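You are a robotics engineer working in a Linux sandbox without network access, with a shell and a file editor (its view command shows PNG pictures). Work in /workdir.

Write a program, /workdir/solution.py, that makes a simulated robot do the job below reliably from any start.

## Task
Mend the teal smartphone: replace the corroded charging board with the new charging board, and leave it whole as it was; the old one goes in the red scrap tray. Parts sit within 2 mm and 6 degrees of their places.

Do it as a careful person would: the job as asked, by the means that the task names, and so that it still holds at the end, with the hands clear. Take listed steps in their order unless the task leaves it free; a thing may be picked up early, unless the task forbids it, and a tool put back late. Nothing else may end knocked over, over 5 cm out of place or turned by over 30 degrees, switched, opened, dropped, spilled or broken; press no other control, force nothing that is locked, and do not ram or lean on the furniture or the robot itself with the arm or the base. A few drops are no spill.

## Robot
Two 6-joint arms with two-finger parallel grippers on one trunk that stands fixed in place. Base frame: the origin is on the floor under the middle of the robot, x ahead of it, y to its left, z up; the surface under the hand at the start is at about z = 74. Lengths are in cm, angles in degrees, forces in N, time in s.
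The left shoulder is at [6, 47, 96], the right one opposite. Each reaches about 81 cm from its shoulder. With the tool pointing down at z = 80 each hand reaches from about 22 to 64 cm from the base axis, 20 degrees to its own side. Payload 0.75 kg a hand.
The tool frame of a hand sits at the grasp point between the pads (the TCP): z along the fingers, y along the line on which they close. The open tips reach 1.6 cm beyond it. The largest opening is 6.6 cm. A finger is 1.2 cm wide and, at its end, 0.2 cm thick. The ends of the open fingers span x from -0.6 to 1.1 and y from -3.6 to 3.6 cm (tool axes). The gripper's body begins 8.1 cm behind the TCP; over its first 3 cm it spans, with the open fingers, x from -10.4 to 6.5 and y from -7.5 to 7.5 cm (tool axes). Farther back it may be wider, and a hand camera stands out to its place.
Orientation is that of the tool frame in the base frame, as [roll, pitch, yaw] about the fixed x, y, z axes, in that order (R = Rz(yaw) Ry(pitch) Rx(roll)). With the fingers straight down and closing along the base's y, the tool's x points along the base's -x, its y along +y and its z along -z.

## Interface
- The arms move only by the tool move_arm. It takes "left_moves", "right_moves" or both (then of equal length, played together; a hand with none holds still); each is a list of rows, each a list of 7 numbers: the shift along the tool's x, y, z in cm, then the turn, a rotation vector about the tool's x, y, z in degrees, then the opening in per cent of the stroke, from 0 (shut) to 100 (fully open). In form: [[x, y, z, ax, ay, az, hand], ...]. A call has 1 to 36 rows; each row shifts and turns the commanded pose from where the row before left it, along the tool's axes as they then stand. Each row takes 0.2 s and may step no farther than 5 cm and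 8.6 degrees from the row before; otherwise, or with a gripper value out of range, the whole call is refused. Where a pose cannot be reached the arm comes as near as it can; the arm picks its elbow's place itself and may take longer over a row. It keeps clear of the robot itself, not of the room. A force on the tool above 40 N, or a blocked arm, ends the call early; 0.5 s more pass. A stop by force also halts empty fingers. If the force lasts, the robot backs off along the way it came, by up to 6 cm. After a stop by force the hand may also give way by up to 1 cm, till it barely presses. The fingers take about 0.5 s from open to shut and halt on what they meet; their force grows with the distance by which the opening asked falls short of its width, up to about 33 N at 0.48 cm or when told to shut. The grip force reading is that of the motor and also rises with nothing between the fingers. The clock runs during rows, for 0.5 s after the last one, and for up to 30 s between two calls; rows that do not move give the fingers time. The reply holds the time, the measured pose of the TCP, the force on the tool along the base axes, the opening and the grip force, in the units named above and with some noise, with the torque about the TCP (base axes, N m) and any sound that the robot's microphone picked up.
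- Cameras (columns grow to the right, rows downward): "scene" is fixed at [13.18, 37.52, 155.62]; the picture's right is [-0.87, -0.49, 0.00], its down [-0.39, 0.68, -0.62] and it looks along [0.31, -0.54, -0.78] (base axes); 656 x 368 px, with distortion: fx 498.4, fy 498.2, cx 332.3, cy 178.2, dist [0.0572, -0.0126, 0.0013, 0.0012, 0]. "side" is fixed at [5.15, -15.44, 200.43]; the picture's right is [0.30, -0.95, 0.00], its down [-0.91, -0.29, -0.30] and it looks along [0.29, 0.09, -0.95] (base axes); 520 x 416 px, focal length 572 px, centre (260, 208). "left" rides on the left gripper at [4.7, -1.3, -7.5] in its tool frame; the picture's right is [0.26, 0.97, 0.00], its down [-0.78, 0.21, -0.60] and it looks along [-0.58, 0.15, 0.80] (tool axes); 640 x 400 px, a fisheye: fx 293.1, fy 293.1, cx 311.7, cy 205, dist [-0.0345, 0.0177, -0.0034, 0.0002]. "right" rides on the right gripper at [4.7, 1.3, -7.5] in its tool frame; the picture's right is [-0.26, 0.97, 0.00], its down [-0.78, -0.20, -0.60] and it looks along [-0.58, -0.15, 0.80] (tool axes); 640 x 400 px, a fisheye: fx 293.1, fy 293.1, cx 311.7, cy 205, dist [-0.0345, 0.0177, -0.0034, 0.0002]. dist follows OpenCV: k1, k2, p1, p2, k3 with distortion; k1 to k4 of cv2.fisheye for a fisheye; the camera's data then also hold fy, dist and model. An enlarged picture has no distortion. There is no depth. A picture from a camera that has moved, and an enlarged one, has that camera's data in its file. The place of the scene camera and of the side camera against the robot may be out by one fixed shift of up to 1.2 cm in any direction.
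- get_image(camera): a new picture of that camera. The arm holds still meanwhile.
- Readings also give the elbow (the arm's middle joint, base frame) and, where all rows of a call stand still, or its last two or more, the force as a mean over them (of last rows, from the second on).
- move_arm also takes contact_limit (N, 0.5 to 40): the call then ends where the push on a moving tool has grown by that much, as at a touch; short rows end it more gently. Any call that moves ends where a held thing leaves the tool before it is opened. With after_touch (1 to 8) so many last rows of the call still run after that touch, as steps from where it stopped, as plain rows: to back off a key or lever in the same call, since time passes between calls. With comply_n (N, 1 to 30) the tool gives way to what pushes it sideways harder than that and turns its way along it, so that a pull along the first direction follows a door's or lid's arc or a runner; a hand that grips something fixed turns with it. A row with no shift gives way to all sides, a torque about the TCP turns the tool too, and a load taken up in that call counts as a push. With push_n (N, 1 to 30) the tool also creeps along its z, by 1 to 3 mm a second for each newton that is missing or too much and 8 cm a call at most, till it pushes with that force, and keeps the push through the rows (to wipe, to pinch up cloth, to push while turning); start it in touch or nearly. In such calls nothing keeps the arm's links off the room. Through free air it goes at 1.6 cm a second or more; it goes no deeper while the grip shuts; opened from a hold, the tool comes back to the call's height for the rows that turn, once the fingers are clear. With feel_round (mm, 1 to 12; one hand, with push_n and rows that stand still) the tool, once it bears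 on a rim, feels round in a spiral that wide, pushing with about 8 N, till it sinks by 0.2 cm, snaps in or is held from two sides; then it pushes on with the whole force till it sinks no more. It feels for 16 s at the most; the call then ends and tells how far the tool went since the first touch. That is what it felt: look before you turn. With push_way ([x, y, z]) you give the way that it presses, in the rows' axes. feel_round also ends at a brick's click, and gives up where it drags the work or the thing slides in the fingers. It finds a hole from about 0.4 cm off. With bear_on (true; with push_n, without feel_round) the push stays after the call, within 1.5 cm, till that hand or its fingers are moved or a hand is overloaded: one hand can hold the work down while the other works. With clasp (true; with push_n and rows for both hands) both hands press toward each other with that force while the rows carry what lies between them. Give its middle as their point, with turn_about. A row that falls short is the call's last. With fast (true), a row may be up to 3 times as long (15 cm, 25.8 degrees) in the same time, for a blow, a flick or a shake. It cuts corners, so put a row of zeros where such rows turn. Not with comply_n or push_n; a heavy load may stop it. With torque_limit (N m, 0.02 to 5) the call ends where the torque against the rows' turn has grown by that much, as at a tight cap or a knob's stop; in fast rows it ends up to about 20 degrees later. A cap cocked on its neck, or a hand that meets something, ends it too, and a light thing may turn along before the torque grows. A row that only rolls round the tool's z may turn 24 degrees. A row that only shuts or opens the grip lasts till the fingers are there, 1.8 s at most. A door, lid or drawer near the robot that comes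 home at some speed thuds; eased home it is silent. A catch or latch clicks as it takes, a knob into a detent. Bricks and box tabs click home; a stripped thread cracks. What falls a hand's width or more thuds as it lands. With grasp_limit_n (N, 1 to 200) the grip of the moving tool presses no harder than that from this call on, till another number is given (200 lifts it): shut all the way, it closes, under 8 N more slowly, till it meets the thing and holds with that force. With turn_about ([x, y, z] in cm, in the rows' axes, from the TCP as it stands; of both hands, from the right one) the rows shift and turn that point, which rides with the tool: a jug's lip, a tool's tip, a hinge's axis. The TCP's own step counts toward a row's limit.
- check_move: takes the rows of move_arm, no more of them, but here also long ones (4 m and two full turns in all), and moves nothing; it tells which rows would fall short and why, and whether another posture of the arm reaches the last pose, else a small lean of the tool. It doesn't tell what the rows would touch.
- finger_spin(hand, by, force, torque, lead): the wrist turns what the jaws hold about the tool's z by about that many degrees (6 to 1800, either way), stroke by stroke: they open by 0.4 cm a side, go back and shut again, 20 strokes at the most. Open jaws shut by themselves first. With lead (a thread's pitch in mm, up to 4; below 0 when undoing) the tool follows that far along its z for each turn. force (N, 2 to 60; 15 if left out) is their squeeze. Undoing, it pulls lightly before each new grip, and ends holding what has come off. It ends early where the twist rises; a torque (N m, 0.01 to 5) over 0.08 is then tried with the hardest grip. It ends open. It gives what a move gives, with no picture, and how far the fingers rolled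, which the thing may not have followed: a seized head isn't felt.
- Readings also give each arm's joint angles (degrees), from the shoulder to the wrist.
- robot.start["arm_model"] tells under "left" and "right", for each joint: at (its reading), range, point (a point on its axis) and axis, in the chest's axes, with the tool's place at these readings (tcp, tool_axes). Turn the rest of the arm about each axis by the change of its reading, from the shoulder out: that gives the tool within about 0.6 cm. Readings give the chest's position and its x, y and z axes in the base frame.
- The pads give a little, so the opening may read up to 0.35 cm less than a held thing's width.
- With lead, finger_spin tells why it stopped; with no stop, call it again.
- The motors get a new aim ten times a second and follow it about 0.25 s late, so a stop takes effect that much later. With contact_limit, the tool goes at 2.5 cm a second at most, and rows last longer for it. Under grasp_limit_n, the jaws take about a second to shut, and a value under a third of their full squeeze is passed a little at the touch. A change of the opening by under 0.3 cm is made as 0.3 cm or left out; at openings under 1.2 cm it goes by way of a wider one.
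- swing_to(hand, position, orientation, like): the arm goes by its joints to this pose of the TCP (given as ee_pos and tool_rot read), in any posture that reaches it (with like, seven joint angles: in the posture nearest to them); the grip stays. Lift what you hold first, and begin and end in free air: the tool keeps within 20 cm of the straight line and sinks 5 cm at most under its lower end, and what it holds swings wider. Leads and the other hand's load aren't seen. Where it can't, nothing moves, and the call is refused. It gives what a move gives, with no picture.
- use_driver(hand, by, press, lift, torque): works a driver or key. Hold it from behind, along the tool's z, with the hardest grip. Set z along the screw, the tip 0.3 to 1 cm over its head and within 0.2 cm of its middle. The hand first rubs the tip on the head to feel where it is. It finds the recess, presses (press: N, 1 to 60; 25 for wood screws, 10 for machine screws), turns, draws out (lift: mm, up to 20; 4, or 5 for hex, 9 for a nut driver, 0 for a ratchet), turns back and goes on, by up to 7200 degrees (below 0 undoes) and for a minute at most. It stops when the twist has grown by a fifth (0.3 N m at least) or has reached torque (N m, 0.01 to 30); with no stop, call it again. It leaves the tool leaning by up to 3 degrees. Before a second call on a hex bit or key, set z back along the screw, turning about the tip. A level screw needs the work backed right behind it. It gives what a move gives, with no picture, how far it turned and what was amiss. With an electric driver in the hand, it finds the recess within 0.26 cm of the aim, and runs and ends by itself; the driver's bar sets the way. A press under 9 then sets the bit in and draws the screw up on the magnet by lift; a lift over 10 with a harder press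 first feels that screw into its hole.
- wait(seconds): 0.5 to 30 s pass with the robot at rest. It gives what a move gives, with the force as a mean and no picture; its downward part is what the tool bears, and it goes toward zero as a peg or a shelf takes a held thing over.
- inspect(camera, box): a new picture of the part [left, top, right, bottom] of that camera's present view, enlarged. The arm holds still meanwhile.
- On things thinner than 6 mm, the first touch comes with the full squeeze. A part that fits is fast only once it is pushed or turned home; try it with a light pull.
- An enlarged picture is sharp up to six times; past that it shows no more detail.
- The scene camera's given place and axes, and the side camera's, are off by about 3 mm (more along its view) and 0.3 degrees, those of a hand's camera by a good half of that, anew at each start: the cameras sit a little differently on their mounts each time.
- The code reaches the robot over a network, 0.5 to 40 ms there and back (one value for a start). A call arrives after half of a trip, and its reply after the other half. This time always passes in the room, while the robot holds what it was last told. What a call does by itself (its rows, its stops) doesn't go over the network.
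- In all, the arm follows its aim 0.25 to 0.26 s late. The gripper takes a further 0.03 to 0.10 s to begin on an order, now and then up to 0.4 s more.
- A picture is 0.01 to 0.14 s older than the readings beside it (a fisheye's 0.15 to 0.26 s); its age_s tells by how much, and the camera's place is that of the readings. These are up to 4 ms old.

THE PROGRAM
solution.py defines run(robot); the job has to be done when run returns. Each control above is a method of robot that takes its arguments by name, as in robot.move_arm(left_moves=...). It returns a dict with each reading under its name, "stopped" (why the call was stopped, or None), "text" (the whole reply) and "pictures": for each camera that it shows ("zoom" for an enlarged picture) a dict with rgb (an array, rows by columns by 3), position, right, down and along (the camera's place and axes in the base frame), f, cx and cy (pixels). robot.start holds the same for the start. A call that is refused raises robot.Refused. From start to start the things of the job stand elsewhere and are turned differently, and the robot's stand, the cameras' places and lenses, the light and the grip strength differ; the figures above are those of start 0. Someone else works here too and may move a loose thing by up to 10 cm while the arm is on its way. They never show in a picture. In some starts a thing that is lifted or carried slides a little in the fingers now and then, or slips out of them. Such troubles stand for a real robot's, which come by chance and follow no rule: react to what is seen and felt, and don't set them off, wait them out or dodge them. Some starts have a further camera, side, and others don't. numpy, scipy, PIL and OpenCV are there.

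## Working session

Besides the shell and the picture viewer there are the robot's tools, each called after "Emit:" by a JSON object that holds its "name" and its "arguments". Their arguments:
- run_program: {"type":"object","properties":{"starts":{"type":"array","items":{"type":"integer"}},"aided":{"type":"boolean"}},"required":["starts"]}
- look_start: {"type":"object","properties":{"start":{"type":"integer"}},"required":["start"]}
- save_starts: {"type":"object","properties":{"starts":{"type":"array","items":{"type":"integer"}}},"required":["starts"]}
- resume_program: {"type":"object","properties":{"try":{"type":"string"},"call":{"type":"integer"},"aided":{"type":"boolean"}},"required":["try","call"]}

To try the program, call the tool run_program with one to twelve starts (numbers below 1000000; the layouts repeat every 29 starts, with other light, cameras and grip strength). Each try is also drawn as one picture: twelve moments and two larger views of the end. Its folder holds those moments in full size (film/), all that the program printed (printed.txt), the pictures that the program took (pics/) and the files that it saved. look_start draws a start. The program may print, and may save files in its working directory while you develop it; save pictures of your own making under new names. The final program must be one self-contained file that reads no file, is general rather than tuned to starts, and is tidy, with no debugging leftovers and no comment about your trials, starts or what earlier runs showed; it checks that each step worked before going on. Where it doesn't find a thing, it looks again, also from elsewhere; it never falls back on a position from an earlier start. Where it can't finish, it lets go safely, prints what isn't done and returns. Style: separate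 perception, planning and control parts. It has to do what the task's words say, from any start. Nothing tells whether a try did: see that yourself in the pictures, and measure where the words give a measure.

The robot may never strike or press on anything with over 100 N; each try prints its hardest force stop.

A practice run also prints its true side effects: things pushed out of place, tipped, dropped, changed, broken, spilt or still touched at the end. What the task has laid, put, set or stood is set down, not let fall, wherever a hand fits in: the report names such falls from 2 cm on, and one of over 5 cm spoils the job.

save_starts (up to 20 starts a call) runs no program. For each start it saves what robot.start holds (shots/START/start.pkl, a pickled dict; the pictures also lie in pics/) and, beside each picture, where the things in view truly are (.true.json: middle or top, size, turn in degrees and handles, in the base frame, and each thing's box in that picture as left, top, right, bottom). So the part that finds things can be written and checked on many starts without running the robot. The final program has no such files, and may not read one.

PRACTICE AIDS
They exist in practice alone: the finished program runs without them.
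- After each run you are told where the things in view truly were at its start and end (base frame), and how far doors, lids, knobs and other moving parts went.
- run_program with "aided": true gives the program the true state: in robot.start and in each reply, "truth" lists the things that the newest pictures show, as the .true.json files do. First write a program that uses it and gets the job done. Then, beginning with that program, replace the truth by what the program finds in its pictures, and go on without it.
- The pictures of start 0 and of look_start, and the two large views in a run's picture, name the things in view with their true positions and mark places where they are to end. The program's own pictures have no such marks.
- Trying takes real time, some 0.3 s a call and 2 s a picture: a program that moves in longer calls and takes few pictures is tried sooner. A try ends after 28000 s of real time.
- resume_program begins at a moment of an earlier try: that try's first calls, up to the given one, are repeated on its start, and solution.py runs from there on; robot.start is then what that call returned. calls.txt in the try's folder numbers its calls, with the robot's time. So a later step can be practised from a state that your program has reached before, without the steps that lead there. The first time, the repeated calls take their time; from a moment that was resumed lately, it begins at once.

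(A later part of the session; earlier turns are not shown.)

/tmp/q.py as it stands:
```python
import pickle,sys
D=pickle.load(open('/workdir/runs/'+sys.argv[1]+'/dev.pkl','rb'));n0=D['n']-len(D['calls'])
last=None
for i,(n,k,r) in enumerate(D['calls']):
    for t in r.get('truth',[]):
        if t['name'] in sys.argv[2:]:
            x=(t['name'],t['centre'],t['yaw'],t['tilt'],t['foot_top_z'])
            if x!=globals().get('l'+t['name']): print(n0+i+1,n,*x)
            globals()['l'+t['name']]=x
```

Emit:
{"name": "run_program", "arguments": {"starts": [2035,2036,2037,2038,2039,2040,2041,2042,2043,2044,2045,2046], "aided": true}}

```text
start 2035: the program ran to its end; ended at 696 s after 628 calls; force stops 0; side effects: none; picture: runs/052_start2035/film.png
truly, at the start (base frame, cm): new charging board middle [43.0, 8.0, 75.3], turned -90.0 degrees; smartphone frame middle [48.8, -4.5, 76.0], turned -90.0 degrees; teal back cover middle [48.8, -4.5, 76.3], turned -90.0 degrees; scrap top [53.5, 9.5, 74.4], turned -90.0 degrees; red scrap tray middle [53.5, 9.5, 75.1], turned -90.0 degrees; display module middle [45.5, -31.2, 75.3], turned -90.0 degrees; earpiece capsule middle [45.5, -37.3, 75.3], turned -90.0 degrees; round loudspeaker middle [56.0, -31.2, 75.4], turned -90.0 degrees; white torch lamp middle [45.5, -42.0, 75.4], turned -90.0 degrees
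truly, at the end (base frame, cm): new charging board middle [43.8, -4.5, 75.9], turned -91.0 degrees; white battery middle [47.9, -4.5, 76.0], turned -90.0 degrees; square loudspeaker middle [43.8, -3.0, 76.2], turned -90.0 degrees; charging coil middle [48.0, -4.5, 76.2], turned -90.0 degrees; smartphone frame middle [48.8, -4.5, 76.0], turned -90.0 degrees; amber link cable middle [47.8, -5.3, 75.9], turned -90.0 degrees; connector guard middle [43.8, -5.1, 76.4], turned -89.0 degrees; teal back cover middle [48.8, -4.5, 76.3], turned -90.0 degrees; corroded charging board middle [52.7, 11.5, 74.6], turned -90.0 degrees; scrap top [53.5, 9.5, 74.4], turned -90.0 degrees; earpiece capsule middle [45.5, -37.3, 75.3], turned -90.0 degrees; white torch lamp middle [45.5, -42.0, 75.4], turned -90.0 degrees; display module middle [45.5, -31.2, 75.3], turned -90.0 degrees; rubber keypad middle [45.5, -48.0, 75.4], turned -90.0 degrees; round loudspeaker middle [56.0, -31.2, 75.4], turned -90.0 degrees; grey chassis middle [58.0, -39.0, 75.7], turned -90.0 degrees

start 2036: the program ran to its end; ended at 639 s after 594 calls; force stops 0; side effects: none; picture: runs/052_start2036/film.png
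truly, at the start (base frame, cm): new charging board middle [43.0, 18.0, 75.3], turned -90.0 degrees; smartphone frame middle [48.8, 5.5, 76.0], turned -90.0 degrees; teal back cover middle [48.8, 5.5, 76.3], turned -90.0 degrees; scrap top [53.5, 19.5, 74.4], turned -90.0 degrees; display module middle [45.5, -21.2, 75.3], turned -90.0 degrees; earpiece capsule middle [45.5, -27.3, 75.3], turned -90.0 degrees; round loudspeaker middle [56.0, -21.2, 75.4], turned -90.0 degrees; red scrap tray middle [53.5, 19.5, 75.1], turned -90.0 degrees; white torch lamp middle [45.5, -32.0, 75.4], turned -90.0 degrees; grey chassis middle [58.0, -29.0, 75.7], turned -90.0 degrees; rubber keypad middle [45.5, -38.0, 75.4], turned -90.0 degrees; smartphone leaflet middle [74.3, 4.4, 87.3], turned -89.0 degrees
truly, at the end (base frame, cm): new charging board middle [43.8, 5.5, 75.9], turned -90.0 degrees; white battery middle [47.9, 5.5, 76.0], turned -90.0 degrees; square loudspeaker middle [43.8, 7.1, 76.2], turned -90.0 degrees; charging coil middle [48.0, 5.5, 76.2], turned -90.0 degrees; smartphone frame middle [48.8, 5.5, 76.0], turned -90.0 degrees; amber link cable middle [47.9, 4.7, 75.9], turned -89.0 degrees; connector guard middle [43.8, 4.9, 76.4], turned -90.0 degrees; teal back cover middle [48.8, 5.5, 76.3], turned -90.0 degrees; corroded charging board middle [53.4, 19.5, 74.6], turned -90.0 degrees; scrap top [53.5, 19.5, 74.4], turned -90.0 degrees; rubber keypad middle [45.5, -38.0, 75.4], turned -90.0 degrees; white torch lamp middle [45.5, -32.0, 75.4], turned -90.0 degrees; earpiece capsule middle [45.5, -27.3, 75.3], turned -90.0 degrees; display module middle [45.5, -21.2, 75.3], turned -90.0 degrees; front housing middle [58.0, -38.0, 75.6], turned -90.0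 degrees; grey chassis middle [58.0, -29.0, 75.7], turned -90.0 degrees

start 2037: the program ran to its end; ended at 797 s after 691 calls; force stops 0; side effects: none; picture: runs/052_start2037/film.png
truly, at the start (base frame, cm): new charging board middle [38.0, 8.0, 75.3], turned -90.0 degrees; smartphone frame middle [43.8, -4.5, 76.0], turned -90.0 degrees; teal back cover middle [43.8, -4.5, 76.3], turned -90.0 degrees; scrap top [48.5, 9.5, 74.4], turned -90.0 degrees; display module middle [40.5, -31.2, 75.3], turned -90.0 degrees; red scrap tray middle [48.5, 9.5, 75.1], turned -90.0 degrees; round loudspeaker middle [51.0, -31.2, 75.4], turned -90.0 degrees; earpiece capsule middle [40.5, -37.3, 75.3], turned -90.0 degrees; white torch lamp middle [40.5, -42.0, 75.4], turned -90.0 degrees; grey chassis middle [53.0, -39.0, 75.7], turned -90.0 degrees; smartphone leaflet middle [72.4, -6.9, 87.3], turned -88.0 degrees; rubber keypad middle [40.5, -48.0, 75.4], turned -90.0 degrees; front housing middle [53.0, -48.0, 75.6], turned -90.0 degrees
truly, at the end (base frame, cm): new charging board middle [38.8, -4.6, 75.9], turned -90.0 degrees; white battery middle [42.9, -4.6, 76.0], turned -90.0 degrees; square loudspeaker middle [38.7, -3.0, 76.2], turned -90.0 degrees; charging coil middle [43.0, -4.6, 76.2], turned -90.0 degrees; smartphone frame middle [43.8, -4.5, 75.9], turned -90.0 degrees; amber link cable middle [42.9, -5.3, 75.9], turned -89.0 degrees; connector guard middle [38.8, -5.1, 76.4], turned -90.0 degrees; teal back cover middle [43.8, -4.5, 76.3], turned -90.0 degrees; corroded charging board middle [48.5, 9.4, 74.6], turned -88.0 degrees; scrap top [48.8, 9.3, 74.4], turned -90.0 degrees; earpiece capsule middle [40.5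, -37.3, 75.3], turned -90.0 degrees; white torch lamp middle [40.5, -42.0, 75.4], turned -90.0 degrees; display module middle [40.5, -31.2, 75.3], turned -90.0 degrees; rubber keypad middle [40.5, -48.0, 75.4], turned -90.0 degrees; grey chassis middle [53.0, -39.0, 75.7], turned -90.0 degrees; round loudspeaker middle [51.0, -31.2, 75.4], turned -90.0 degrees
Trying again: the right arm stopped in row 2 (right hand): the held thing left the tool; the commanded pose is now the measured one.
Trying again: the link cable is not where it was.

start 2038: the program ran to its end; ended at 244 s after 187 calls; force stops 0; side effects: none; picture: runs/052_start2038/film.png
truly, at the start (base frame, cm): new charging board middle [43.0, -2.0, 75.3], turned -90.0 degrees; smartphone frame middle [48.8, -14.5, 76.0], turned -90.0 degrees; teal back cover middle [48.8, -14.5, 76.3], turned -90.0 degrees; scrap top [53.5, -0.5, 74.4], turned -90.0 degrees; display module middle [45.5, -41.2, 75.3], turned -90.0 degrees; red scrap tray middle [53.5, -0.5, 75.1], turned -90.0 degrees; earpiece capsule middle [45.5, -47.3, 75.3], turned -90.0 degrees; round loudspeaker middle [56.0, -41.2, 75.4], turned -90.0 degrees; white torch lamp middle [45.5, -52.0, 75.4], turned -90.0 degrees
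truly, at the end (base frame, cm): new charging board middle [43.0, -2.0, 75.3], turned -90.0 degrees; white battery middle [37.6, -17.4, 75.1], turned -90.0 degrees; square loudspeaker middle [28.5, -20.9, 74.4], turned -89.0 degrees; charging coil middle [36.3, -6.6, 74.3], turned -90.0 degrees; smartphone frame middle [48.8, -14.5, 76.0], turned -90.0 degrees; amber link cable middle [47.8, -15.3, 75.9], turned -90.0 degrees; connector guard middle [31.2, -21.2, 74.2], turned 1.0 degrees; teal back cover middle [31.8, -14.5, 74.5], turned -89.0 degrees; corroded charging board middle [43.8, -14.5, 75.9], turned -90.0 degrees; scrap top [53.5, -0.5, 74.4], turned -90.0 degrees; display module middle [45.5, -41.2, 75.3], turned -90.0 degrees; earpiece capsule middle [45.5, -47.3, 75.3], turned -90.0 degrees; round loudspeaker middle [56.0, -41.2, 75.4], turned -90.0 degrees; rubber keypad middle [45.5, -58.0, 75.4], turned -90.0 degrees; grey chassis middle [58.0, -49.0, 75.7], turned -90.0 degrees; front housing middle [58.0, -58.0, 75.6], turned -90.0 degrees
Trying again: the right arm stopped in row 4 (right hand): the held thing left the tool; the commanded pose is now the measured one.
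Trying again: the battery lies out of reach.
Trying again: the battery lies out of reach.
Trying again: the battery lies out of reach.
Trying again: the battery lies out of reach.
Trying again: the battery lies out of reach.
FAILED Trouble('the battery lies out of reach')

start 2039: the program ran to its end; ended at 715 s after 644 calls; force stops 0; side effects: none; picture: runs/052_start2039/film.png
truly, at the start (base frame, cm): new charging board middle [43.0, 8.0, 75.3], turned -90.0 degrees; smartphone frame middle [48.8, -4.5, 76.0], turned -90.0 degrees; teal back cover middle [48.8, -4.5, 76.3], turned -90.0 degrees; scrap top [53.5, 9.5, 74.4], turned -90.0 degrees; display module middle [45.5, -31.2, 75.3], turned -90.0 degrees; red scrap tray middle [53.5, 9.5, 75.1], turned -90.0 degrees; earpiece capsule middle [45.5, -37.3, 75.3], turned -90.0 degrees; white torch lamp middle [45.5, -42.0, 75.4], turned -90.0 degrees; round loudspeaker middle [56.0, -31.2, 75.4], turned -90.0 degrees
truly, at the end (base frame, cm): new charging board middle [43.8, -4.5, 75.9], turned -90.0 degrees; white battery middle [47.9, -4.6, 76.0], turned -90.0 degrees; charging coil middle [48.0, -4.6, 76.2], turned -90.0 degrees; smartphone frame middle [48.8, -4.5, 76.0], turned -90.0 degrees; amber link cable middle [47.9, -5.3, 75.9], turned -90.0 degrees; connector guard middle [43.8, -5.1, 76.4], turned -89.0 degrees; teal back cover middle [48.8, -4.5, 76.3], turned -90.0 degrees; corroded charging board middle [52.2, 11.4, 74.6], turned -90.0 degrees; scrap top [53.5, 9.5, 74.4], turned -90.0 degrees; earpiece capsule middle [45.5, -37.3, 75.3], turned -90.0 degrees; white torch lamp middle [45.5, -42.0, 75.4], turned -90.0 degrees; display module middle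 [45.5, -31.2, 75.3], turned -90.0 degrees; rubber keypad middle [45.5, -48.0, 75.4], turned -90.0 degrees; round loudspeaker middle [56.0, -31.2, 75.4], turned -90.0 degrees; grey chassis middle [58.0, -39.0, 75.7], turned -90.0 degrees; front housing middle [58.0, -48.0, 75.6], turned -90.0 degrees

start 2040: the program ran to its end; ended at 766 s after 695 calls; force stops 0; side effects: none; picture: runs/052_start2040/film.png
truly, at the start (base frame, cm): new charging board middle [43.0, 8.0, 75.3], turned -90.0 degrees; smartphone frame middle [48.8, -4.5, 76.0], turned -90.0 degrees; teal back cover middle [48.8, -4.5, 76.3], turned -90.0 degrees; scrap top [53.5, 9.5, 74.4], turned -90.0 degrees; red scrap tray middle [53.5, 9.5, 75.1], turned -90.0 degrees; display module middle [45.5, -31.2, 75.3], turned -90.0 degrees; earpiece capsule middle [45.5, -37.3, 75.3], turned -90.0 degrees; round loudspeaker middle [56.0, -31.2, 75.4], turned -90.0 degrees; white torch lamp middle [45.5, -42.0, 75.4], turned -90.0 degrees
truly, at the end (base frame, cm): new charging board middle [43.8, -4.5, 75.9], turned -90.0 degrees; white battery middle [47.9, -4.5, 76.0], turned -90.0 degrees; charging coil middle [48.0, -4.4, 76.2], turned -90.0 degrees; smartphone frame middle [48.8, -4.5, 76.0], turned -90.0 degrees; amber link cable middle [47.8, -5.3, 75.9], turned -91.0 degrees; connector guard middle [43.8, -5.1, 76.4], turned -89.0 degrees; teal back cover middle [48.8, -4.5, 76.3], turned -89.0 degrees; scrap top [53.5, 9.5, 74.4], turned -90.0 degrees; earpiece capsule middle [45.5, -37.3, 75.3], turned -90.0 degrees; white torch lamp middle [45.5, -42.0, 75.4], turned -90.0 degrees; display module middle [45.5, -31.2, 75.3], turned -90.0 degrees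; rubber keypad middle [45.5, -48.0, 75.4], turned -90.0 degrees; round loudspeaker middle [56.0, -31.2, 75.4], turned -90.0 degrees; grey chassis middle [58.0, -39.0, 75.7], turned -90.0 degrees; front housing middle [58.0, -48.0, 75.6], turned -90.0 degrees; red scrap tray middle [53.5, 9.5, 75.1], turned -90.0 degrees

start 2041: the program ran to its end; ended at 750 s after 667 calls; force stops 0; side effects: none; picture: runs/052_start2041/film.png
truly, at the start (base frame, cm): new charging board middle [43.0, 8.0, 75.3], turned -90.0 degrees; smartphone frame middle [48.8, -4.5, 76.0], turned -90.0 degrees; teal back cover middle [48.8, -4.5, 76.3], turned -90.0 degrees; scrap top [52.9, 8.0, 74.4], turned 126.0 degrees; red scrap tray middle [52.9, 8.0, 75.1], turned 126.0 degrees; display module middle [45.5, -31.2, 75.3], turned -90.0 degrees; earpiece capsule middle [45.5, -37.3, 75.3], turned -90.0 degrees; round loudspeaker middle [56.0, -31.2, 75.4], turned -90.0 degrees; white torch lamp middle [45.5, -42.0, 75.4], turned -90.0 degrees; grey chassis middle [58.0, -39.0, 75.7], turned -90.0 degrees; rubber keypad middle [45.5, -48.0, 75.4], turned -90.0 degrees
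truly, at the end (base frame, cm): new charging board middle [43.8, -4.5, 75.9], turned -90.0 degrees; white battery middle [47.9, -4.5, 76.0], turned -90.0 degrees; square loudspeaker middle [43.8, -2.9, 76.2], turned -90.0 degrees; charging coil middle [48.0, -4.5, 76.2], turned -90.0 degrees; smartphone frame middle [48.8, -4.5, 76.0], turned -90.0 degrees; amber link cable middle [47.8, -5.3, 75.9], turned -90.0 degrees; connector guard middle [43.8, -5.1, 76.4], turned -90.0 degrees; teal back cover middle [48.8, -4.5, 76.3], turned -90.0 degrees; corroded charging board middle [52.9, 9.3, 74.6], turned -150.0 degrees; scrap top [52.9, 8.0, 74.4], turned 126.0 degrees; earpiece capsule middle [45.5, -37.3, 75.3], turned -90.0 degrees; white torch lamp middle [45.5, -42.0, 75.4], turned -90.0 degrees; display module middle [45.5, -31.2, 75.3], turned -90.0 degrees; rubber keypad middle [45.5, -48.0, 75.4], turned -90.0 degrees; round loudspeaker middle [56.0, -31.2, 75.4], turned -90.0 degrees; grey chassis middle [58.0, -39.0, 75.7], turned -90.0 degrees

start 2042: the program ran to its end; ended at 649 s after 597 calls; force stops 1, the hardest at 40 N; side effects: none; picture: runs/052_start2042/film.png
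truly, at the start (base frame, cm): new charging board middle [43.0, 18.0, 75.3], turned -90.0 degrees; smartphone frame middle [48.8, 5.5, 76.0], turned -90.0 degrees; teal back cover middle [48.8, 5.5, 76.3], turned -90.0 degrees; scrap top [53.5, 19.5, 74.4], turned -90.0 degrees; red scrap tray middle [53.5, 19.5, 75.1], turned -90.0 degrees; display module middle [45.5, -21.2, 75.3], turned -90.0 degrees; round loudspeaker middle [56.0, -21.2, 75.4], turned -90.0 degrees; smartphone leaflet middle [70.3, 3.8, 87.3], turned -91.0 degrees
truly, at the end (base frame, cm): new charging board middle [43.8, 5.5, 75.9], turned -90.0 degrees; white battery middle [47.9, 5.5, 76.0], turned -90.0 degrees; square loudspeaker middle [43.8, 7.1, 76.2], turned -90.0 degrees; charging coil middle [48.0, 5.5, 76.2], turned -90.0 degrees; smartphone frame middle [48.8, 5.5, 76.0], turned -90.0 degrees; amber link cable middle [47.8, 4.7, 75.9], turned -90.0 degrees; connector guard middle [43.8, 5.0, 76.4], turned -90.0 degrees; teal back cover middle [48.8, 5.5, 76.3], turned -91.0 degrees; corroded charging board middle [53.6, 19.3, 74.6], turned -89.0 degrees; scrap top [53.5, 19.5, 74.4], turned -90.0 degrees; rubber keypad middle [45.5, -38.0, 75.4], turned -90.0 degrees; white torch lamp middle [45.5, -32.0, 75.4], turned -90.0 degrees; earpiece capsule middle [45.5, -27.3, 75.3], turned -90.0 degrees; display module middle [45.5, -21.2, 75.3], turned -90.0 degrees; front housing middle [58.0, -38.0, 75.6], turned -90.0 degrees; grey chassis middle [58.0, -29.0, 75.7], turned -90.0 degrees
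Trying again: the left arm stopped in row 3 (left hand): the force on the tool passed its limit at 40 N (the readings are from after the stop); the commanded pose is now the measured one.

start 2043: the program ran to its end; ended at 928 s after 572 calls; force stops 0; side effects: none; picture: runs/052_start2043/film.png
truly, at the start (base frame, cm): new charging board middle [38.0, 13.0, 75.3], turned -90.0 degrees; smartphone frame middle [43.8, 0.5, 76.0], turned -90.0 degrees; teal back cover middle [43.8, 0.5, 76.3], turned -90.0 degrees; scrap top [28.0, 9.1, 74.4], turned 33.0 degrees; display module middle [40.5, -26.2, 75.3], turned -90.0 degrees; red scrap tray middle [28.0, 9.1, 75.1], turned 33.0 degrees; earpiece capsule middle [40.5, -32.3, 75.3], turned -90.0 degrees; round loudspeaker middle [51.0, -26.2, 75.4], turned -90.0 degrees; white torch lamp middle [40.5, -37.0, 75.4], turned -90.0 degrees; grey chassis middle [53.0, -34.0, 75.7], turned -90.0 degrees; rubber keypad middle [40.5, -43.0, 75.4], turned -90.0 degrees; smartphone leaflet middle [71.2, -6.0, 87.3], turned -84.0 degrees
truly, at the end (base frame, cm): new charging board middle [38.0, 13.0, 75.3], turned -90.0 degrees; white battery middle [42.8, 0.4, 76.2], turned -93.0 degrees; square loudspeaker middle [38.8, 2.1, 76.2], turned -90.0 degrees; charging coil middle [50.5, 11.7, 74.3], turned -91.0 degrees; smartphone frame middle [43.8, 0.5, 76.0], turned -90.0 degrees; amber link cable middle [42.8, -0.3, 75.9], turned -90.0 degrees; connector guard middle [37.8, 5.5, 74.9], turned -91.0 degrees; teal back cover middle [28.7, -6.8, 74.5], turned -180.0 degrees; corroded charging board middle [38.8, 0.5, 75.9], turned -90.0 degrees; scrap top [28.0, 9.1, 74.4], turned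 33.0 degrees; white torch lamp middle [40.5, -37.0, 75.4], turned -90.0 degrees; rubber keypad middle [40.5, -43.0, 75.4], turned -90.0 degrees; earpiece capsule middle [40.5, -32.3, 75.3], turned -90.0 degrees; display module middle [40.5, -26.2, 75.3], turned -90.0 degrees; grey chassis middle [53.0, -34.0, 75.7], turned -90.0 degrees; front housing middle [53.0, -43.0, 75.6], turned -90.0 degrees
Trying again: the left arm stopped in row 5 (left hand): the held thing left the tool; the commanded pose is now the measured one.
Trying again: the connector guard is not to be seen.
Trying again: the connector guard is not to be seen.
Trying again: the connector guard is not to be seen.
Trying again: the connector guard is not to be seen.
Trying again: the connector guard is not to be seen.
FAILED Trouble('the connector guard is not to be seen')

start 2044: the program ran to its end; ended at 661 s after 580 calls; force stops 0; side effects: none; picture: runs/052_start2044/film.png
truly, at the start (base frame, cm): new charging board middle [38.0, 18.0, 75.3], turned -90.0 degrees; smartphone frame middle [43.8, 5.5, 76.0], turned -90.0 degrees; teal back cover middle [43.8, 5.5, 76.3], turned -90.0 degrees; scrap top [48.5, 19.5, 74.4], turned -90.0 degrees; red scrap tray middle [48.5, 19.5, 75.1], turned -90.0 degrees; display module middle [40.5, -21.2, 75.3], turned -90.0 degrees; earpiece capsule middle [40.5, -27.3, 75.3], turned -90.0 degrees; round loudspeaker middle [51.0, -21.2, 75.4], turned -90.0 degrees; white torch lamp middle [40.5, -32.0, 75.4], turned -90.0 degrees
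truly, at the end (base frame, cm): new charging board middle [38.8, 5.5, 75.9], turned -90.0 degrees; white battery middle [42.9, 5.5, 76.0], turned -90.0 degrees; square loudspeaker middle [38.8, 7.0, 76.2], turned -91.0 degrees; charging coil middle [43.0, 5.5, 76.2], turned -90.0 degrees; smartphone frame middle [43.8, 5.5, 76.0], turned -90.0 degrees; amber link cable middle [42.9, 4.7, 75.9], turned -90.0 degrees; connector guard middle [38.8, 4.9, 76.4], turned -90.0 degrees; teal back cover middle [43.8, 5.5, 76.3], turned -90.0 degrees; corroded charging board middle [48.3, 19.5, 74.6], turned -90.0 degrees; scrap top [48.5, 19.5, 74.4], turned -90.0 degrees; rubber keypad middle [40.5, -38.0, 75.4], turned -90.0 degrees; white torch lamp middle [40.5, -32.0, 75.4], turned -90.0 degrees; earpiece capsule middle [40.5, -27.3, 75.3], turned -90.0 degrees; display module middle [40.5, -21.2, 75.3], turned -90.0 degrees; front housing middle [53.0, -38.0, 75.6], turned -90.0 degrees; grey chassis middle [53.0, -29.0, 75.7], turned -90.0 degrees

start 2045: the program ran to its end; ended at 656 s after 605 calls; force stops 0; side effects: none; picture: runs/052_start2045/film.png
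truly, at the start (base frame, cm): new charging board middle [43.0, 3.0, 75.3], turned -90.0 degrees; smartphone frame middle [48.8, -9.5, 76.0], turned -90.0 degrees; teal back cover middle [48.8, -9.5, 76.3], turned -90.0 degrees; scrap top [34.7, 3.1, 74.4], turned -91.0 degrees; red scrap tray middle [34.7, 3.1, 75.1], turned -91.0 degrees; display module middle [45.5, -36.2, 75.3], turned -90.0 degrees; earpiece capsule middle [45.5, -42.3, 75.3], turned -90.0 degrees; round loudspeaker middle [56.0, -36.2, 75.4], turned -90.0 degrees; grey chassis middle [58.0, -44.0, 75.7], turned -90.0 degrees; rubber keypad middle [45.5, -53.0, 75.4], turned -90.0 degrees
truly, at the end (base frame, cm): new charging board middle [43.8, -9.5, 75.9], turned -90.0 degrees; smartphone frame middle [48.8, -9.5, 76.0], turned -90.0 degrees; teal back cover middle [48.8, -9.5, 76.3], turned -90.0 degrees; corroded charging board middle [34.7, 3.2, 74.6], turned -89.0 degrees; scrap top [34.7, 3.1, 74.4], turned -91.0 degrees; display module middle [45.5, -36.2, 75.3], turned -90.0 degrees; earpiece capsule middle [45.5, -42.3, 75.3], turned -90.0 degrees; white torch lamp middle [45.5, -47.0, 75.4], turned -90.0 degrees; rubber keypad middle [45.5, -53.0, 75.4], turned -90.0 degrees; round loudspeaker middle [56.0, -36.2, 75.4], turned -90.0 degrees; grey chassis middle [58.0, -44.0, 75.7], turned -90.0 degrees; front housing middle [58.0, -53.0, 75.6], turned -90.0 degrees; red scrap tray middle [34.7, 3.1, 75.1], turned -91.0 degrees
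Trying again: the link cable did not drop into its seat.

start 2046: the program ran to its end; ended at 809 s after 718 calls; force stops 0; side effects: none; picture: runs/052_start2046/film.png
truly, at the start (base frame, cm): new charging board middle [43.0, 8.1, 75.3], turned -88.0 degrees; smartphone frame middle [48.8, -4.5, 76.0], turned -90.0 degrees; teal back cover middle [48.8, -4.5, 76.3], turned -90.0 degrees; scrap top [53.5, 9.5, 74.4], turned -90.0 degrees; red scrap tray middle [53.5, 9.5, 75.1], turned -90.0 degrees; display module middle [45.5, -31.2, 75.3], turned -90.0 degrees; earpiece capsule middle [45.5, -37.3, 75.3], turned -90.0 degrees; round loudspeaker middle [56.0, -31.2, 75.4], turned -90.0 degrees; white torch lamp middle [45.5, -42.0, 75.4], turned -90.0 degrees
truly, at the end (base frame, cm): new charging board middle [43.8, -4.5, 75.9], turned -89.0 degrees; white battery middle [47.9, -4.6, 76.0], turned -90.0 degrees; square loudspeaker middle [43.8, -3.0, 76.2], turned -90.0 degrees; charging coil middle [48.0, -4.5, 76.2], turned -90.0 degrees; smartphone frame middle [48.8, -4.5, 76.0], turned -90.0 degrees; amber link cable middle [47.8, -5.3, 75.9], turned -90.0 degrees; connector guard middle [43.8, -5.1, 76.4], turned -89.0 degrees; teal back cover middle [48.8, -4.5, 76.3], turned -90.0 degrees; corroded charging board middle [54.6, 11.4, 74.6], turned 180.0 degrees; scrap top [53.5, 9.5, 74.4], turned -90.0 degrees; earpiece capsule middle [45.5, -37.3, 75.3], turned -90.0 degrees; white torch lamp middle [45.5, -42.0, 75.4], turned -90.0 degrees; display module middle [45.5, -31.2, 75.3], turned -90.0 degrees; rubber keypad middle [45.5, -48.0, 75.4], turned -90.0 degrees; round loudspeaker middle [56.0, -31.2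, 75.4], turned -90.0 degrees; grey chassis middle [58.0, -39.0, 75.7], turned -90.0 degrees
```

```bash
cd /workdir && awk '/===== 5/,0' runs/052_start2038/out.txt | cut -c1-220 | head -30; python3 /tmp/q.py 052_start2038 "white battery" | tail -4; echo; awk '/===== 3/,0' runs/052_start2043/out.txt | cut -c1-220 | head -50; python3 /tmp/q.py 052_start2043 "connector guard" "white battery"| tail -12
```

```text
===== 5 take out the battery call 139 real 329 cpu 38
147 pick battery 0.68 [ 0.12 -0.   -0.57] | r tip [-1.03  0.03  1.24] F [13. 11. -3.] gap 5.17 off [-1.3  0.2]
150 pick battery 0.0 [ 0.02  0.01 -0.  ] | r tip [-0.93  0.04  0.67] F [-1. -1.  3.] gap 5.17 off [0.2 0.7]
151 relaxed [-0.03  0.02  0.02]
152 grip 0 0 0.8 [ 0.08 -0.03  0.03] | r tip [-0.99 -0.    0.64] F [-1. -2.  0.] gap 4.29 off [-0.5  0.5]
153 lift 0.45 [-0.    0.03  0.57]
154 lift 1.0 [0.09 0.08 1.17]
158 spot check battery 3964 0 61
159   !! ['stopped in row 4 (right hand): the held thing left the tool; the commanded pose is now the measured one'] stopped in row 4 (right hand): the held thing left the tool; the commanded pose is now the measured one
159 TROUBLE the right arm stopped in row 4 (right hand): the held thing left the tool; the commanded pose is now the measured one
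166 search battery [-15.  -4.   7.] yaw 180.0 0.43 [ 8.71  4.9  -0.21] 0.5 [ 8.2   5.76 -0.58] yaw 106.0
168 search battery [-15.  -4.   7.] yaw 180.0 0.3 [-11.07  -2.99  -0.38] 0.51 [-10.45  -2.71  -1.08] yaw 1.6
170 search battery [-15.  -4.   7.] yaw 180.0 0.25 [8.23 4.96 0.79] 0.64 [ 8.21  5.91 -0.6 ] yaw 106.7
   T battery -11.2,-2.9,-0.3 y0 t17 z-1.4
173     fit#178 BATTERY r0.4 0.00/22 [-0.  0.  0.] [ 0. -0. -0.] 0.0s
173     fit#179 BATTERY r0.4 0.19/26 [ 0.   -0.15  0.19] [0.7 0.4 0.5] 0.0s
173 side 180.0 0 [0. 0. 0.] 106.67 27.3
176     fit#185 BATTERY r0.4 0.11/27 [ 0.   -0.01  0.  ] [0. 0. 0.] 0.0s
176     fit#186 BATTERY r0.4 0.11/27 [ 0. -0.  0.] [0. 0. 0.] 0.0s
176 side 90.0 0 [0. 0. 0.] 106.67 27.3
179     fit#192 BATTERY r0.4 0.00/33 [ 0.   -0.03  0.  ] [0.1 0.  0. ] 0.0s
179     fit#193 BATTERY r0.4 0.03/34 [-0.   -0.03  0.02] [0.1 0.1 0.1] 0.0s
179 side -90.0 0 [0. 0. 0.] 106.67 27.3
179 TROUBLE the battery lies out of reach
180 TROUBLE the battery lies out of reach
181 TROUBLE the battery lies out of reach
182 TROUBLE the battery lies out of reach
183 TROUBLE the battery lies out of reach
184 TROUBLE the battery lies out of reach
FAILED Traceback (most recent call last):
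155 move_arm white battery [47.8, -14.5, 78.1] -90.0 0 [77.8, 78.3]
156 move_arm white battery [38.1, -14.0, 78.4] -90.0 0 [78.1, 78.7]
157 wait white battery [38.1, -14.1, 78.4] -90.0 0 [78.2, 78.7]
159 move_arm white battery [37.6, -17.4, 75.1] -90.0 17 [74.0, 76.2]

===== 3 take out the connector guard call 74 real 191 cpu 22
83 pick connector guard 0.73 [ 0.05 -0.08 -0.72] | l tip [-5.08 -0.57  1.69] F [ 1. -1.  2.] gap 2.27 off [-0.2  0.6]
86 pick connector guard 0.0 [ 0.01 -0.02 -0.02] | l tip [-5.01 -0.61  0.98] F [-1.  3.  6.] gap 2.27 off [0.5 0.5]
87 relaxed [ 0.   -0.03 -0.02]
88 grip 10 0 0.6 [ 0.01 -0.01 -0.03] | l tip [-5.01 -0.61  0.99] F [ 1. -3.  3.] gap 1.58 off [-0.3  0.4]
89   !! ['heard: pop'] None
89 lift 0.45 [ 0.01 -0.03  0.45]
90 lift 1.0 [-0.1   0.04  0.94]
92   !! ['stopped in row 5 (left hand): the held thing left the tool; the commanded pose is now the measured one'] stopped in row 5 (left hand): the held thing left the tool; the commanded pose is now the measured one
92 TROUBLE the left arm stopped in row 5 (left hand): the held thing left the tool; the commanded pose is now the measured one
99 search connector guard [-9.  4.  7.] yaw 180.0 0.21 [-3.03  0.53  1.1 ] 0.42 None
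101 search connector guard [-9.  4.  7.] yaw 180.0 0.19 [ 0.41 -0.72  1.1 ] 0.42 None
103 search connector guard [-9.  4.  7.] yaw 180.0 0.15 [0.43 0.48 1.1 ] 0.42 None
111 search connector guard [-12.   4.   7.] yaw 180.0 0.19 [ 0.37 -0.72  1.1 ] 0.42 None
113 search connector guard [-12.   4.   7.] yaw 180.0 0.16 [-3.06  0.51  1.1 ] 0.42 None
121 search connector guard [-12.   0.   7.] yaw 180.0 0.18 [-3.04  0.46  1.1 ] 0.42 None
123 search connector guard [-12.   0.   7.] yaw 180.0 0.16 [ 0.38 -0.66  1.1 ] 0.42 None
128 search connector guard [-3.  8.  7.] yaw 180.0 0.22 [-7.24  0.83  0.64] 0.42 None
130 search connector guard [-3.  8.  7.] yaw 180.0 0.21 [-2.85  0.57  1.1 ] 0.42 None
135 search connector guard [-21.   4.   7.] yaw 180.0 0.19 [-4.59 -0.53  1.01] 0.42 None
140 search connector guard [ 3. 12.  7.] yaw 180.0 0.36 [-0.12 -1.41  1.1 ] 0.42 None
142 search connector guard [ 3. 12.  7.] yaw 180.0 0.22 [-0.03  1.02  1.1 ] 0.42 None
147 search connector guard [-24.  -4.   7.] yaw 180.0 0.3 [-20.94   2.91   0.3 ] 0.42 None
152 search connector guard [ 9. 24.  7.] yaw 180.0 0.15 [12.44 23.77 -1.2 ] 0.42 None
157 calibrate 0.85 [ 0.01 -0.05  0.16]
162 calibrate 0.85 [-0.   -0.   -0.01]
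168 calibrate 0.95 [ 0. -0. -0.]
175 search connector guard [  3. -16.   7.] yaw 180.0 0.2 [  1.49 -23.71  -1.2 ] 0.42 None
177 search connector guard [  3. -16.   7.] yaw 180.0 0.18 [  2.7 -23.7  -1.2] 0.42 None
179 search connector guard [  3. -16.   7.] yaw 180.0 0.17 [  0.01 -23.71  -1.2 ] 0.42 None
186 search connector guard [-18.  -4.   7.] yaw 180.0 0.29 [-6.12 -9.39 -1.2 ] 0.42 None
188 search connector guard [-18.  -4.   7.] yaw 180.0 0.24 [-1.48 -9.66 -1.2 ] 0.42 None
188 TROUBLE the connector guard is not to be seen
194 search connector guard [-9.  4.  7.] yaw 180.0 0.27 [-5.31 -7.51 -1.2 ] 0.42 None
199 search connector guard [-6.  8.  7.] yaw 180.0 0.16 [-2.84 -1.32  1.1 ] 0.42 None
205     fit#642 HOLDER r0.1 0.45/302 [-0.    0.01 -0.  ] [-0.1  0.   0. ] 0.0s
210 search connector guard [-12.   0.   7.] yaw 180.0 0.16 [-3.02  0.45  1.1 ] 0.42 None
215 search connector guard [-3.  8.  7.] yaw 180.0 0.26 [-2.83  0.57  1.1 ] 0.42 None
217 search connector guard [-3.  8.  7.] yaw 180.0 0.23 [-7.21  0.83  0.64] 0.42 None
222 search connector guard [-21.   4.   7.] yaw 180.0 0.22 [-4.61 -0.57  1.01] 0.42 None
227 search connector guard [ 3. 12.  7.] yaw 180.0 0.34 [-0.11 -1.4   1.1 ] 0.42 None
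229 search connector guard [ 3. 12.  7.] yaw 180.0 0.2 [-0.02  1.03  1.1 ] 0.42 None
234 search connector guard [-24.  -4.   7.] yaw 180.0 0.2 [-21.22   3.1    0.29] 0.42 None
239 search connector guard [ 9. 24.  7.] yaw 180.0 0.19 [12.65 23.32 -1.2 ] 0.42 None
246 search connector guard [  6. -16.   7.] yaw 180.0 0.19 [ -0.09 -23.7   -1.2 ] 0.42 None
248 search connector guard [  6. -16.   7.] yaw 180.0 0.18 [  5.49 -23.69  -1.2 ] 0.42 None
253 search connector guard [-18. -24.   7.] yaw 180.0 0.17 [ -2.5  -19.14  -1.2 ] 0.42 None
253 TROUBLE the connector guard is not to be seen
259 search connector guard [-9.  0.  7.] yaw 180.0 0.24 [ 1.37 -8.64 -1.2 ] 0.42 None
264 search connector guard [-9.  0.  7.] yaw -90.0 0.2 [-5.46  8.17 -1.07] 0.42 None
29 get_image white battery [42.9, 0.5, 76.0] -90.0 0 [75.8, 76.3]
29 get_image connector guard [38.8, 0.0, 76.4] -90.0 0 [76.2, 76.6]
87 move_arm connector guard [38.8, -0.1, 76.4] -90.0 0 [76.2, 76.6]
88 move_arm white battery [42.8, 0.4, 76.2] -93.0 6 [75.8, 76.7]
89 move_arm connector guard [38.8, -0.1, 76.8] -90.0 0 [76.6, 77.0]
90 move_arm connector guard [38.7, 0.0, 77.3] -90.0 0 [77.1, 77.5]
91 move_arm connector guard [38.7, 0.0, 77.8] -90.0 0 [77.6, 78.0]
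92 move_arm connector guard [37.8, 5.5, 74.9] -91.0 52 [74.0, 75.8]
```

View /workdir/runs/052_start2038/film.png

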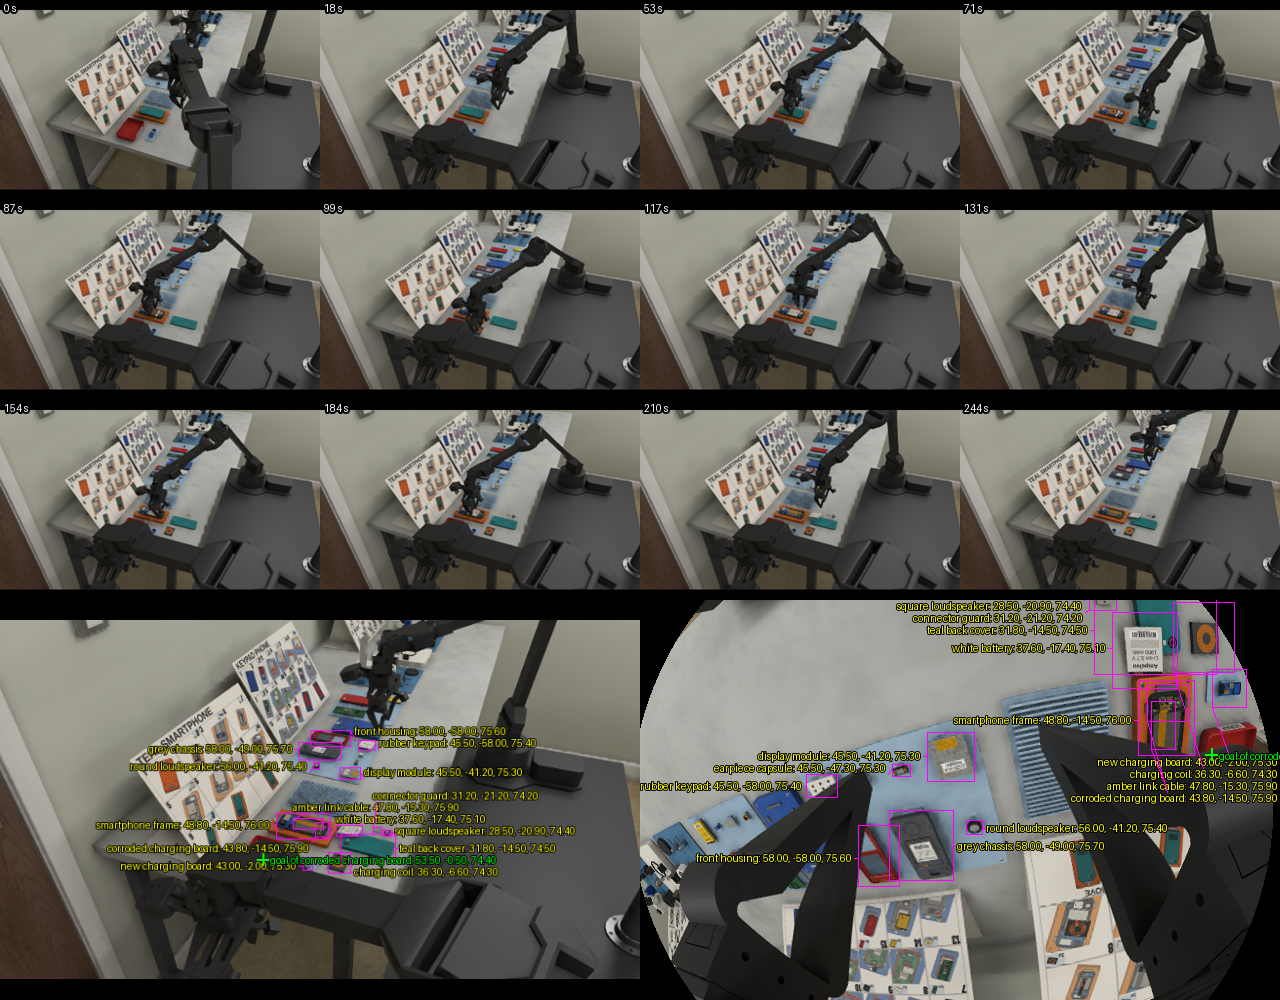

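```bash
cd /workdir && cat tools/srch.py tools/pv.py && python3 tools/pv.py 052_start2038 164 168 170
```

```text
"""srch.py GLOB : replays the first views after each drop through guesses/identify"""
import sys;args=sys.argv[1:];sys.argv=sys.argv[:1]
exec(open('/workdir/tools/pv.py').read())
import re,time
log=lambda *a:None
TN={'battery':'white battery','loudspeaker':'square loudspeaker','charging coil':'charging coil','link cable':'amber link cable','connector guard':'connector guard','corroded board':'corroded charging board','new board':'new charging board','back cover':'teal back cover'}
ims=[]
class H:
    def __init__(s,f): s.f=f
    def fingers(s): return s.f
for d in sorted(sum((glob.glob('/workdir/runs/'+a) for a in args),[])):
    D,F=pics(d);n0=D['n']-len(D['calls'])
    for m in re.finditer(r'^(\d+) TROUBLE (?:INJECTED slip of the (.*)|.*left the tool.*)$',open(d+'/out.txt').read(),re.M):
        n=int(m[1]);c=min((k for k in F if k>n and D['calls'][k-n0-1][0]=='get_image'),default=None)
        fs=[k for k,f in enumerate(D['fits']) if f['call']==c and f['twist']==6]
        if not fs: continue
        B=Bench();v,f,mv,ot,vg=replay(D,F,fs[0]);part=next(t for t in B.things if t.body is mv[0][0])
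        if part.name not in TN or os.environ.get('P','') not in part.name: continue
        for t in B.things:
            t.place=next((p for b,p in ot+vg if b is t.body),None);t.seated=t.place is not None and t is not B.holder and np.abs(t.place[:3,3]).max()<0.15
        B.mat.place=pose([0.2,-13.8,0]);h=H([(b,p) for b,p in vg if b in FINGERS.values()])
        T=[t for i,(_,_,r) in enumerate(D['calls']) if n0+i+1<=c for t in r.get('truth',[]) if t['name']==TN[part.name]][-1]
        tc=np.array(T['centre'])-D['origin'];part.lost=True;t0=time.time();B.stack=[p for p in B.stack];[setattr(p,"lost",True) for p in B.stack if p.place is None];B.review(h,v)
        mid=np.array(v.pose[:2,3])+[6,0];rs=B.identify(h,v,part,B.guesses(v,part,mid,15))
        ok=[np.linalg.norm((apply(p,part.body.middle)-tc)[:2])<0.7 and abs(wrap(yaw_of(p)-T['yaw']-90,180))<15 for s,p in rs]
        out=f"{d[-4:]} {part.name[-8:]} {tc.round(1)} t{T['tilt']} best true {max([s for (s,p),o in zip(rs,ok) if o],default=0):.2f} false {max([s for (s,p),o in zip(rs,ok) if not o],default=0):.2f} {time.time()-t0:.0f}s"
        c2=min((k for k in F if k>c),default=0);fs=[k for k,f in enumerate(D['fits']) if f['call']==c2 and f['twist']==6]
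        if fs and D['calls'][c2-n0-1][0]=='inspect':
            v,f,mv,ot,vg=replay(D,F,fs[0]);sp=apply(mv[0][1],part.body.middle)
            if np.linalg.norm((sp-tc)[:2])<1.5:
                s,p=best_of(B.rate(h,v,part,g) for g in B.guesses(v,part,sp[:2],1.5));out+=f" | close {s:.2f} {(apply(p,part.body.middle)-tc).round(1)} {wrap(yaw_of(p)-T['yaw']-90,180):.0f}"
        print(out,flush=True)
        if os.environ.get('V'):
            for g in B.guesses(v,part,tc[:2],1.5):
                s,p=B.rate(h,v,part,g);r=fit(v,[(part.body,p)],*B.surroundings(h,[part]),p,[.01]*6,0.1)
                print('   ',(apply(g,part.body.middle)-tc).round(1),round(wrap(yaw_of(g)-T['yaw']-90,180)),round(tilt_of(g)),'->',round(s,2),round(r.support,2),(apply(p,part.body.middle)-tc).round(1),round(wrap(yaw_of(p)-T['yaw']-90,180)),round(tilt_of(p)))
            ims.append(cv2.resize(drawn(v,[(part.body,p)],ot,vg,np.eye(4)),(int(400*v.width/v.height),400)));cv2.imwrite('/workdir/view/a.png',np.concatenate(ims,1))
"""pv.py RUN call[:fit] ... : pictures of calls, with the overlay of a fit"""
exec(open('/workdir/tools/dv.py').read())
def pics(d):
    D=pickle.load(open(d+'/dev.pkl','rb'));n0=D['n']-len(D['calls'])
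    cs=[n0+i+1 for i,c in enumerate(D['calls']) if c[0] in('inspect','get_image')]
    fs=[f for f in sorted(glob.glob(d+'/pics/*.png'),key=lambda f:int(os.path.basename(f).split('_')[0])) if not os.path.basename(f).startswith('000_')]
    return D,dict(zip(cs,fs[len(fs)-len(cs):]))
def body(n): return FINGERS[n] if n in(-1,1) else globals()[n]
def replay(D,F,k):
    f=D['fits'][k];v=View(load(F[f['call']]));v.pose=f['pose'];L=lambda key:[(body(n),p) for n,p in f[key] if n!='?']
    return v,f,L('movers'),L('others'),L('vague')
def drawn(v,mv,ot,vg,M,gain=1.3):
    c=inverse(v.pose);sc=[(b,c@M@p) for b,p in mv]+[(b,c@p) for b,p in ot+vg]
    return overlay(v,sc,range(len(mv)),vague=list(range(len(mv)+len(ot),len(sc))),gain=gain)
if __name__=='__main__' and len(sys.argv)>2:
    d='/workdir/runs/'+sys.argv[1];D,F=pics(d);ims=[]
    for a in sys.argv[2:]:
        if a[0]=='f':
            v,f,mv,ot,vg=replay(D,F,int(a[1:]));im=drawn(v,mv,ot,vg,f['motion']);a+=' c%d'%f['call']
        else: im=(255*(cv2.imread(F[int(a)])/255.)**(1/1.3)).astype(np.uint8)
        cv2.putText(im,a,(5,22),0,0.8,(0,255,255),2);ims.append(im)
    n=len(ims);w=600 if n<7 else 450;c=min(n,3) if n<7 else 4
    ims=[cv2.resize(i,(w,int(w*i.shape[0]/i.shape[1])),interpolation=cv2.INTER_AREA) for i in ims];h=max(i.shape[0] for i in ims)
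    ims=[np.pad(i,((0,h-i.shape[0]),(0,0),(0,0))) for i in ims];ims+=[ims[0]*0]*(-n%c)
    cv2.imwrite('/workdir/view/a.png',np.concatenate([np.concatenate(ims[i:i+c],1) for i in range(0,len(ims),c)],0))
```

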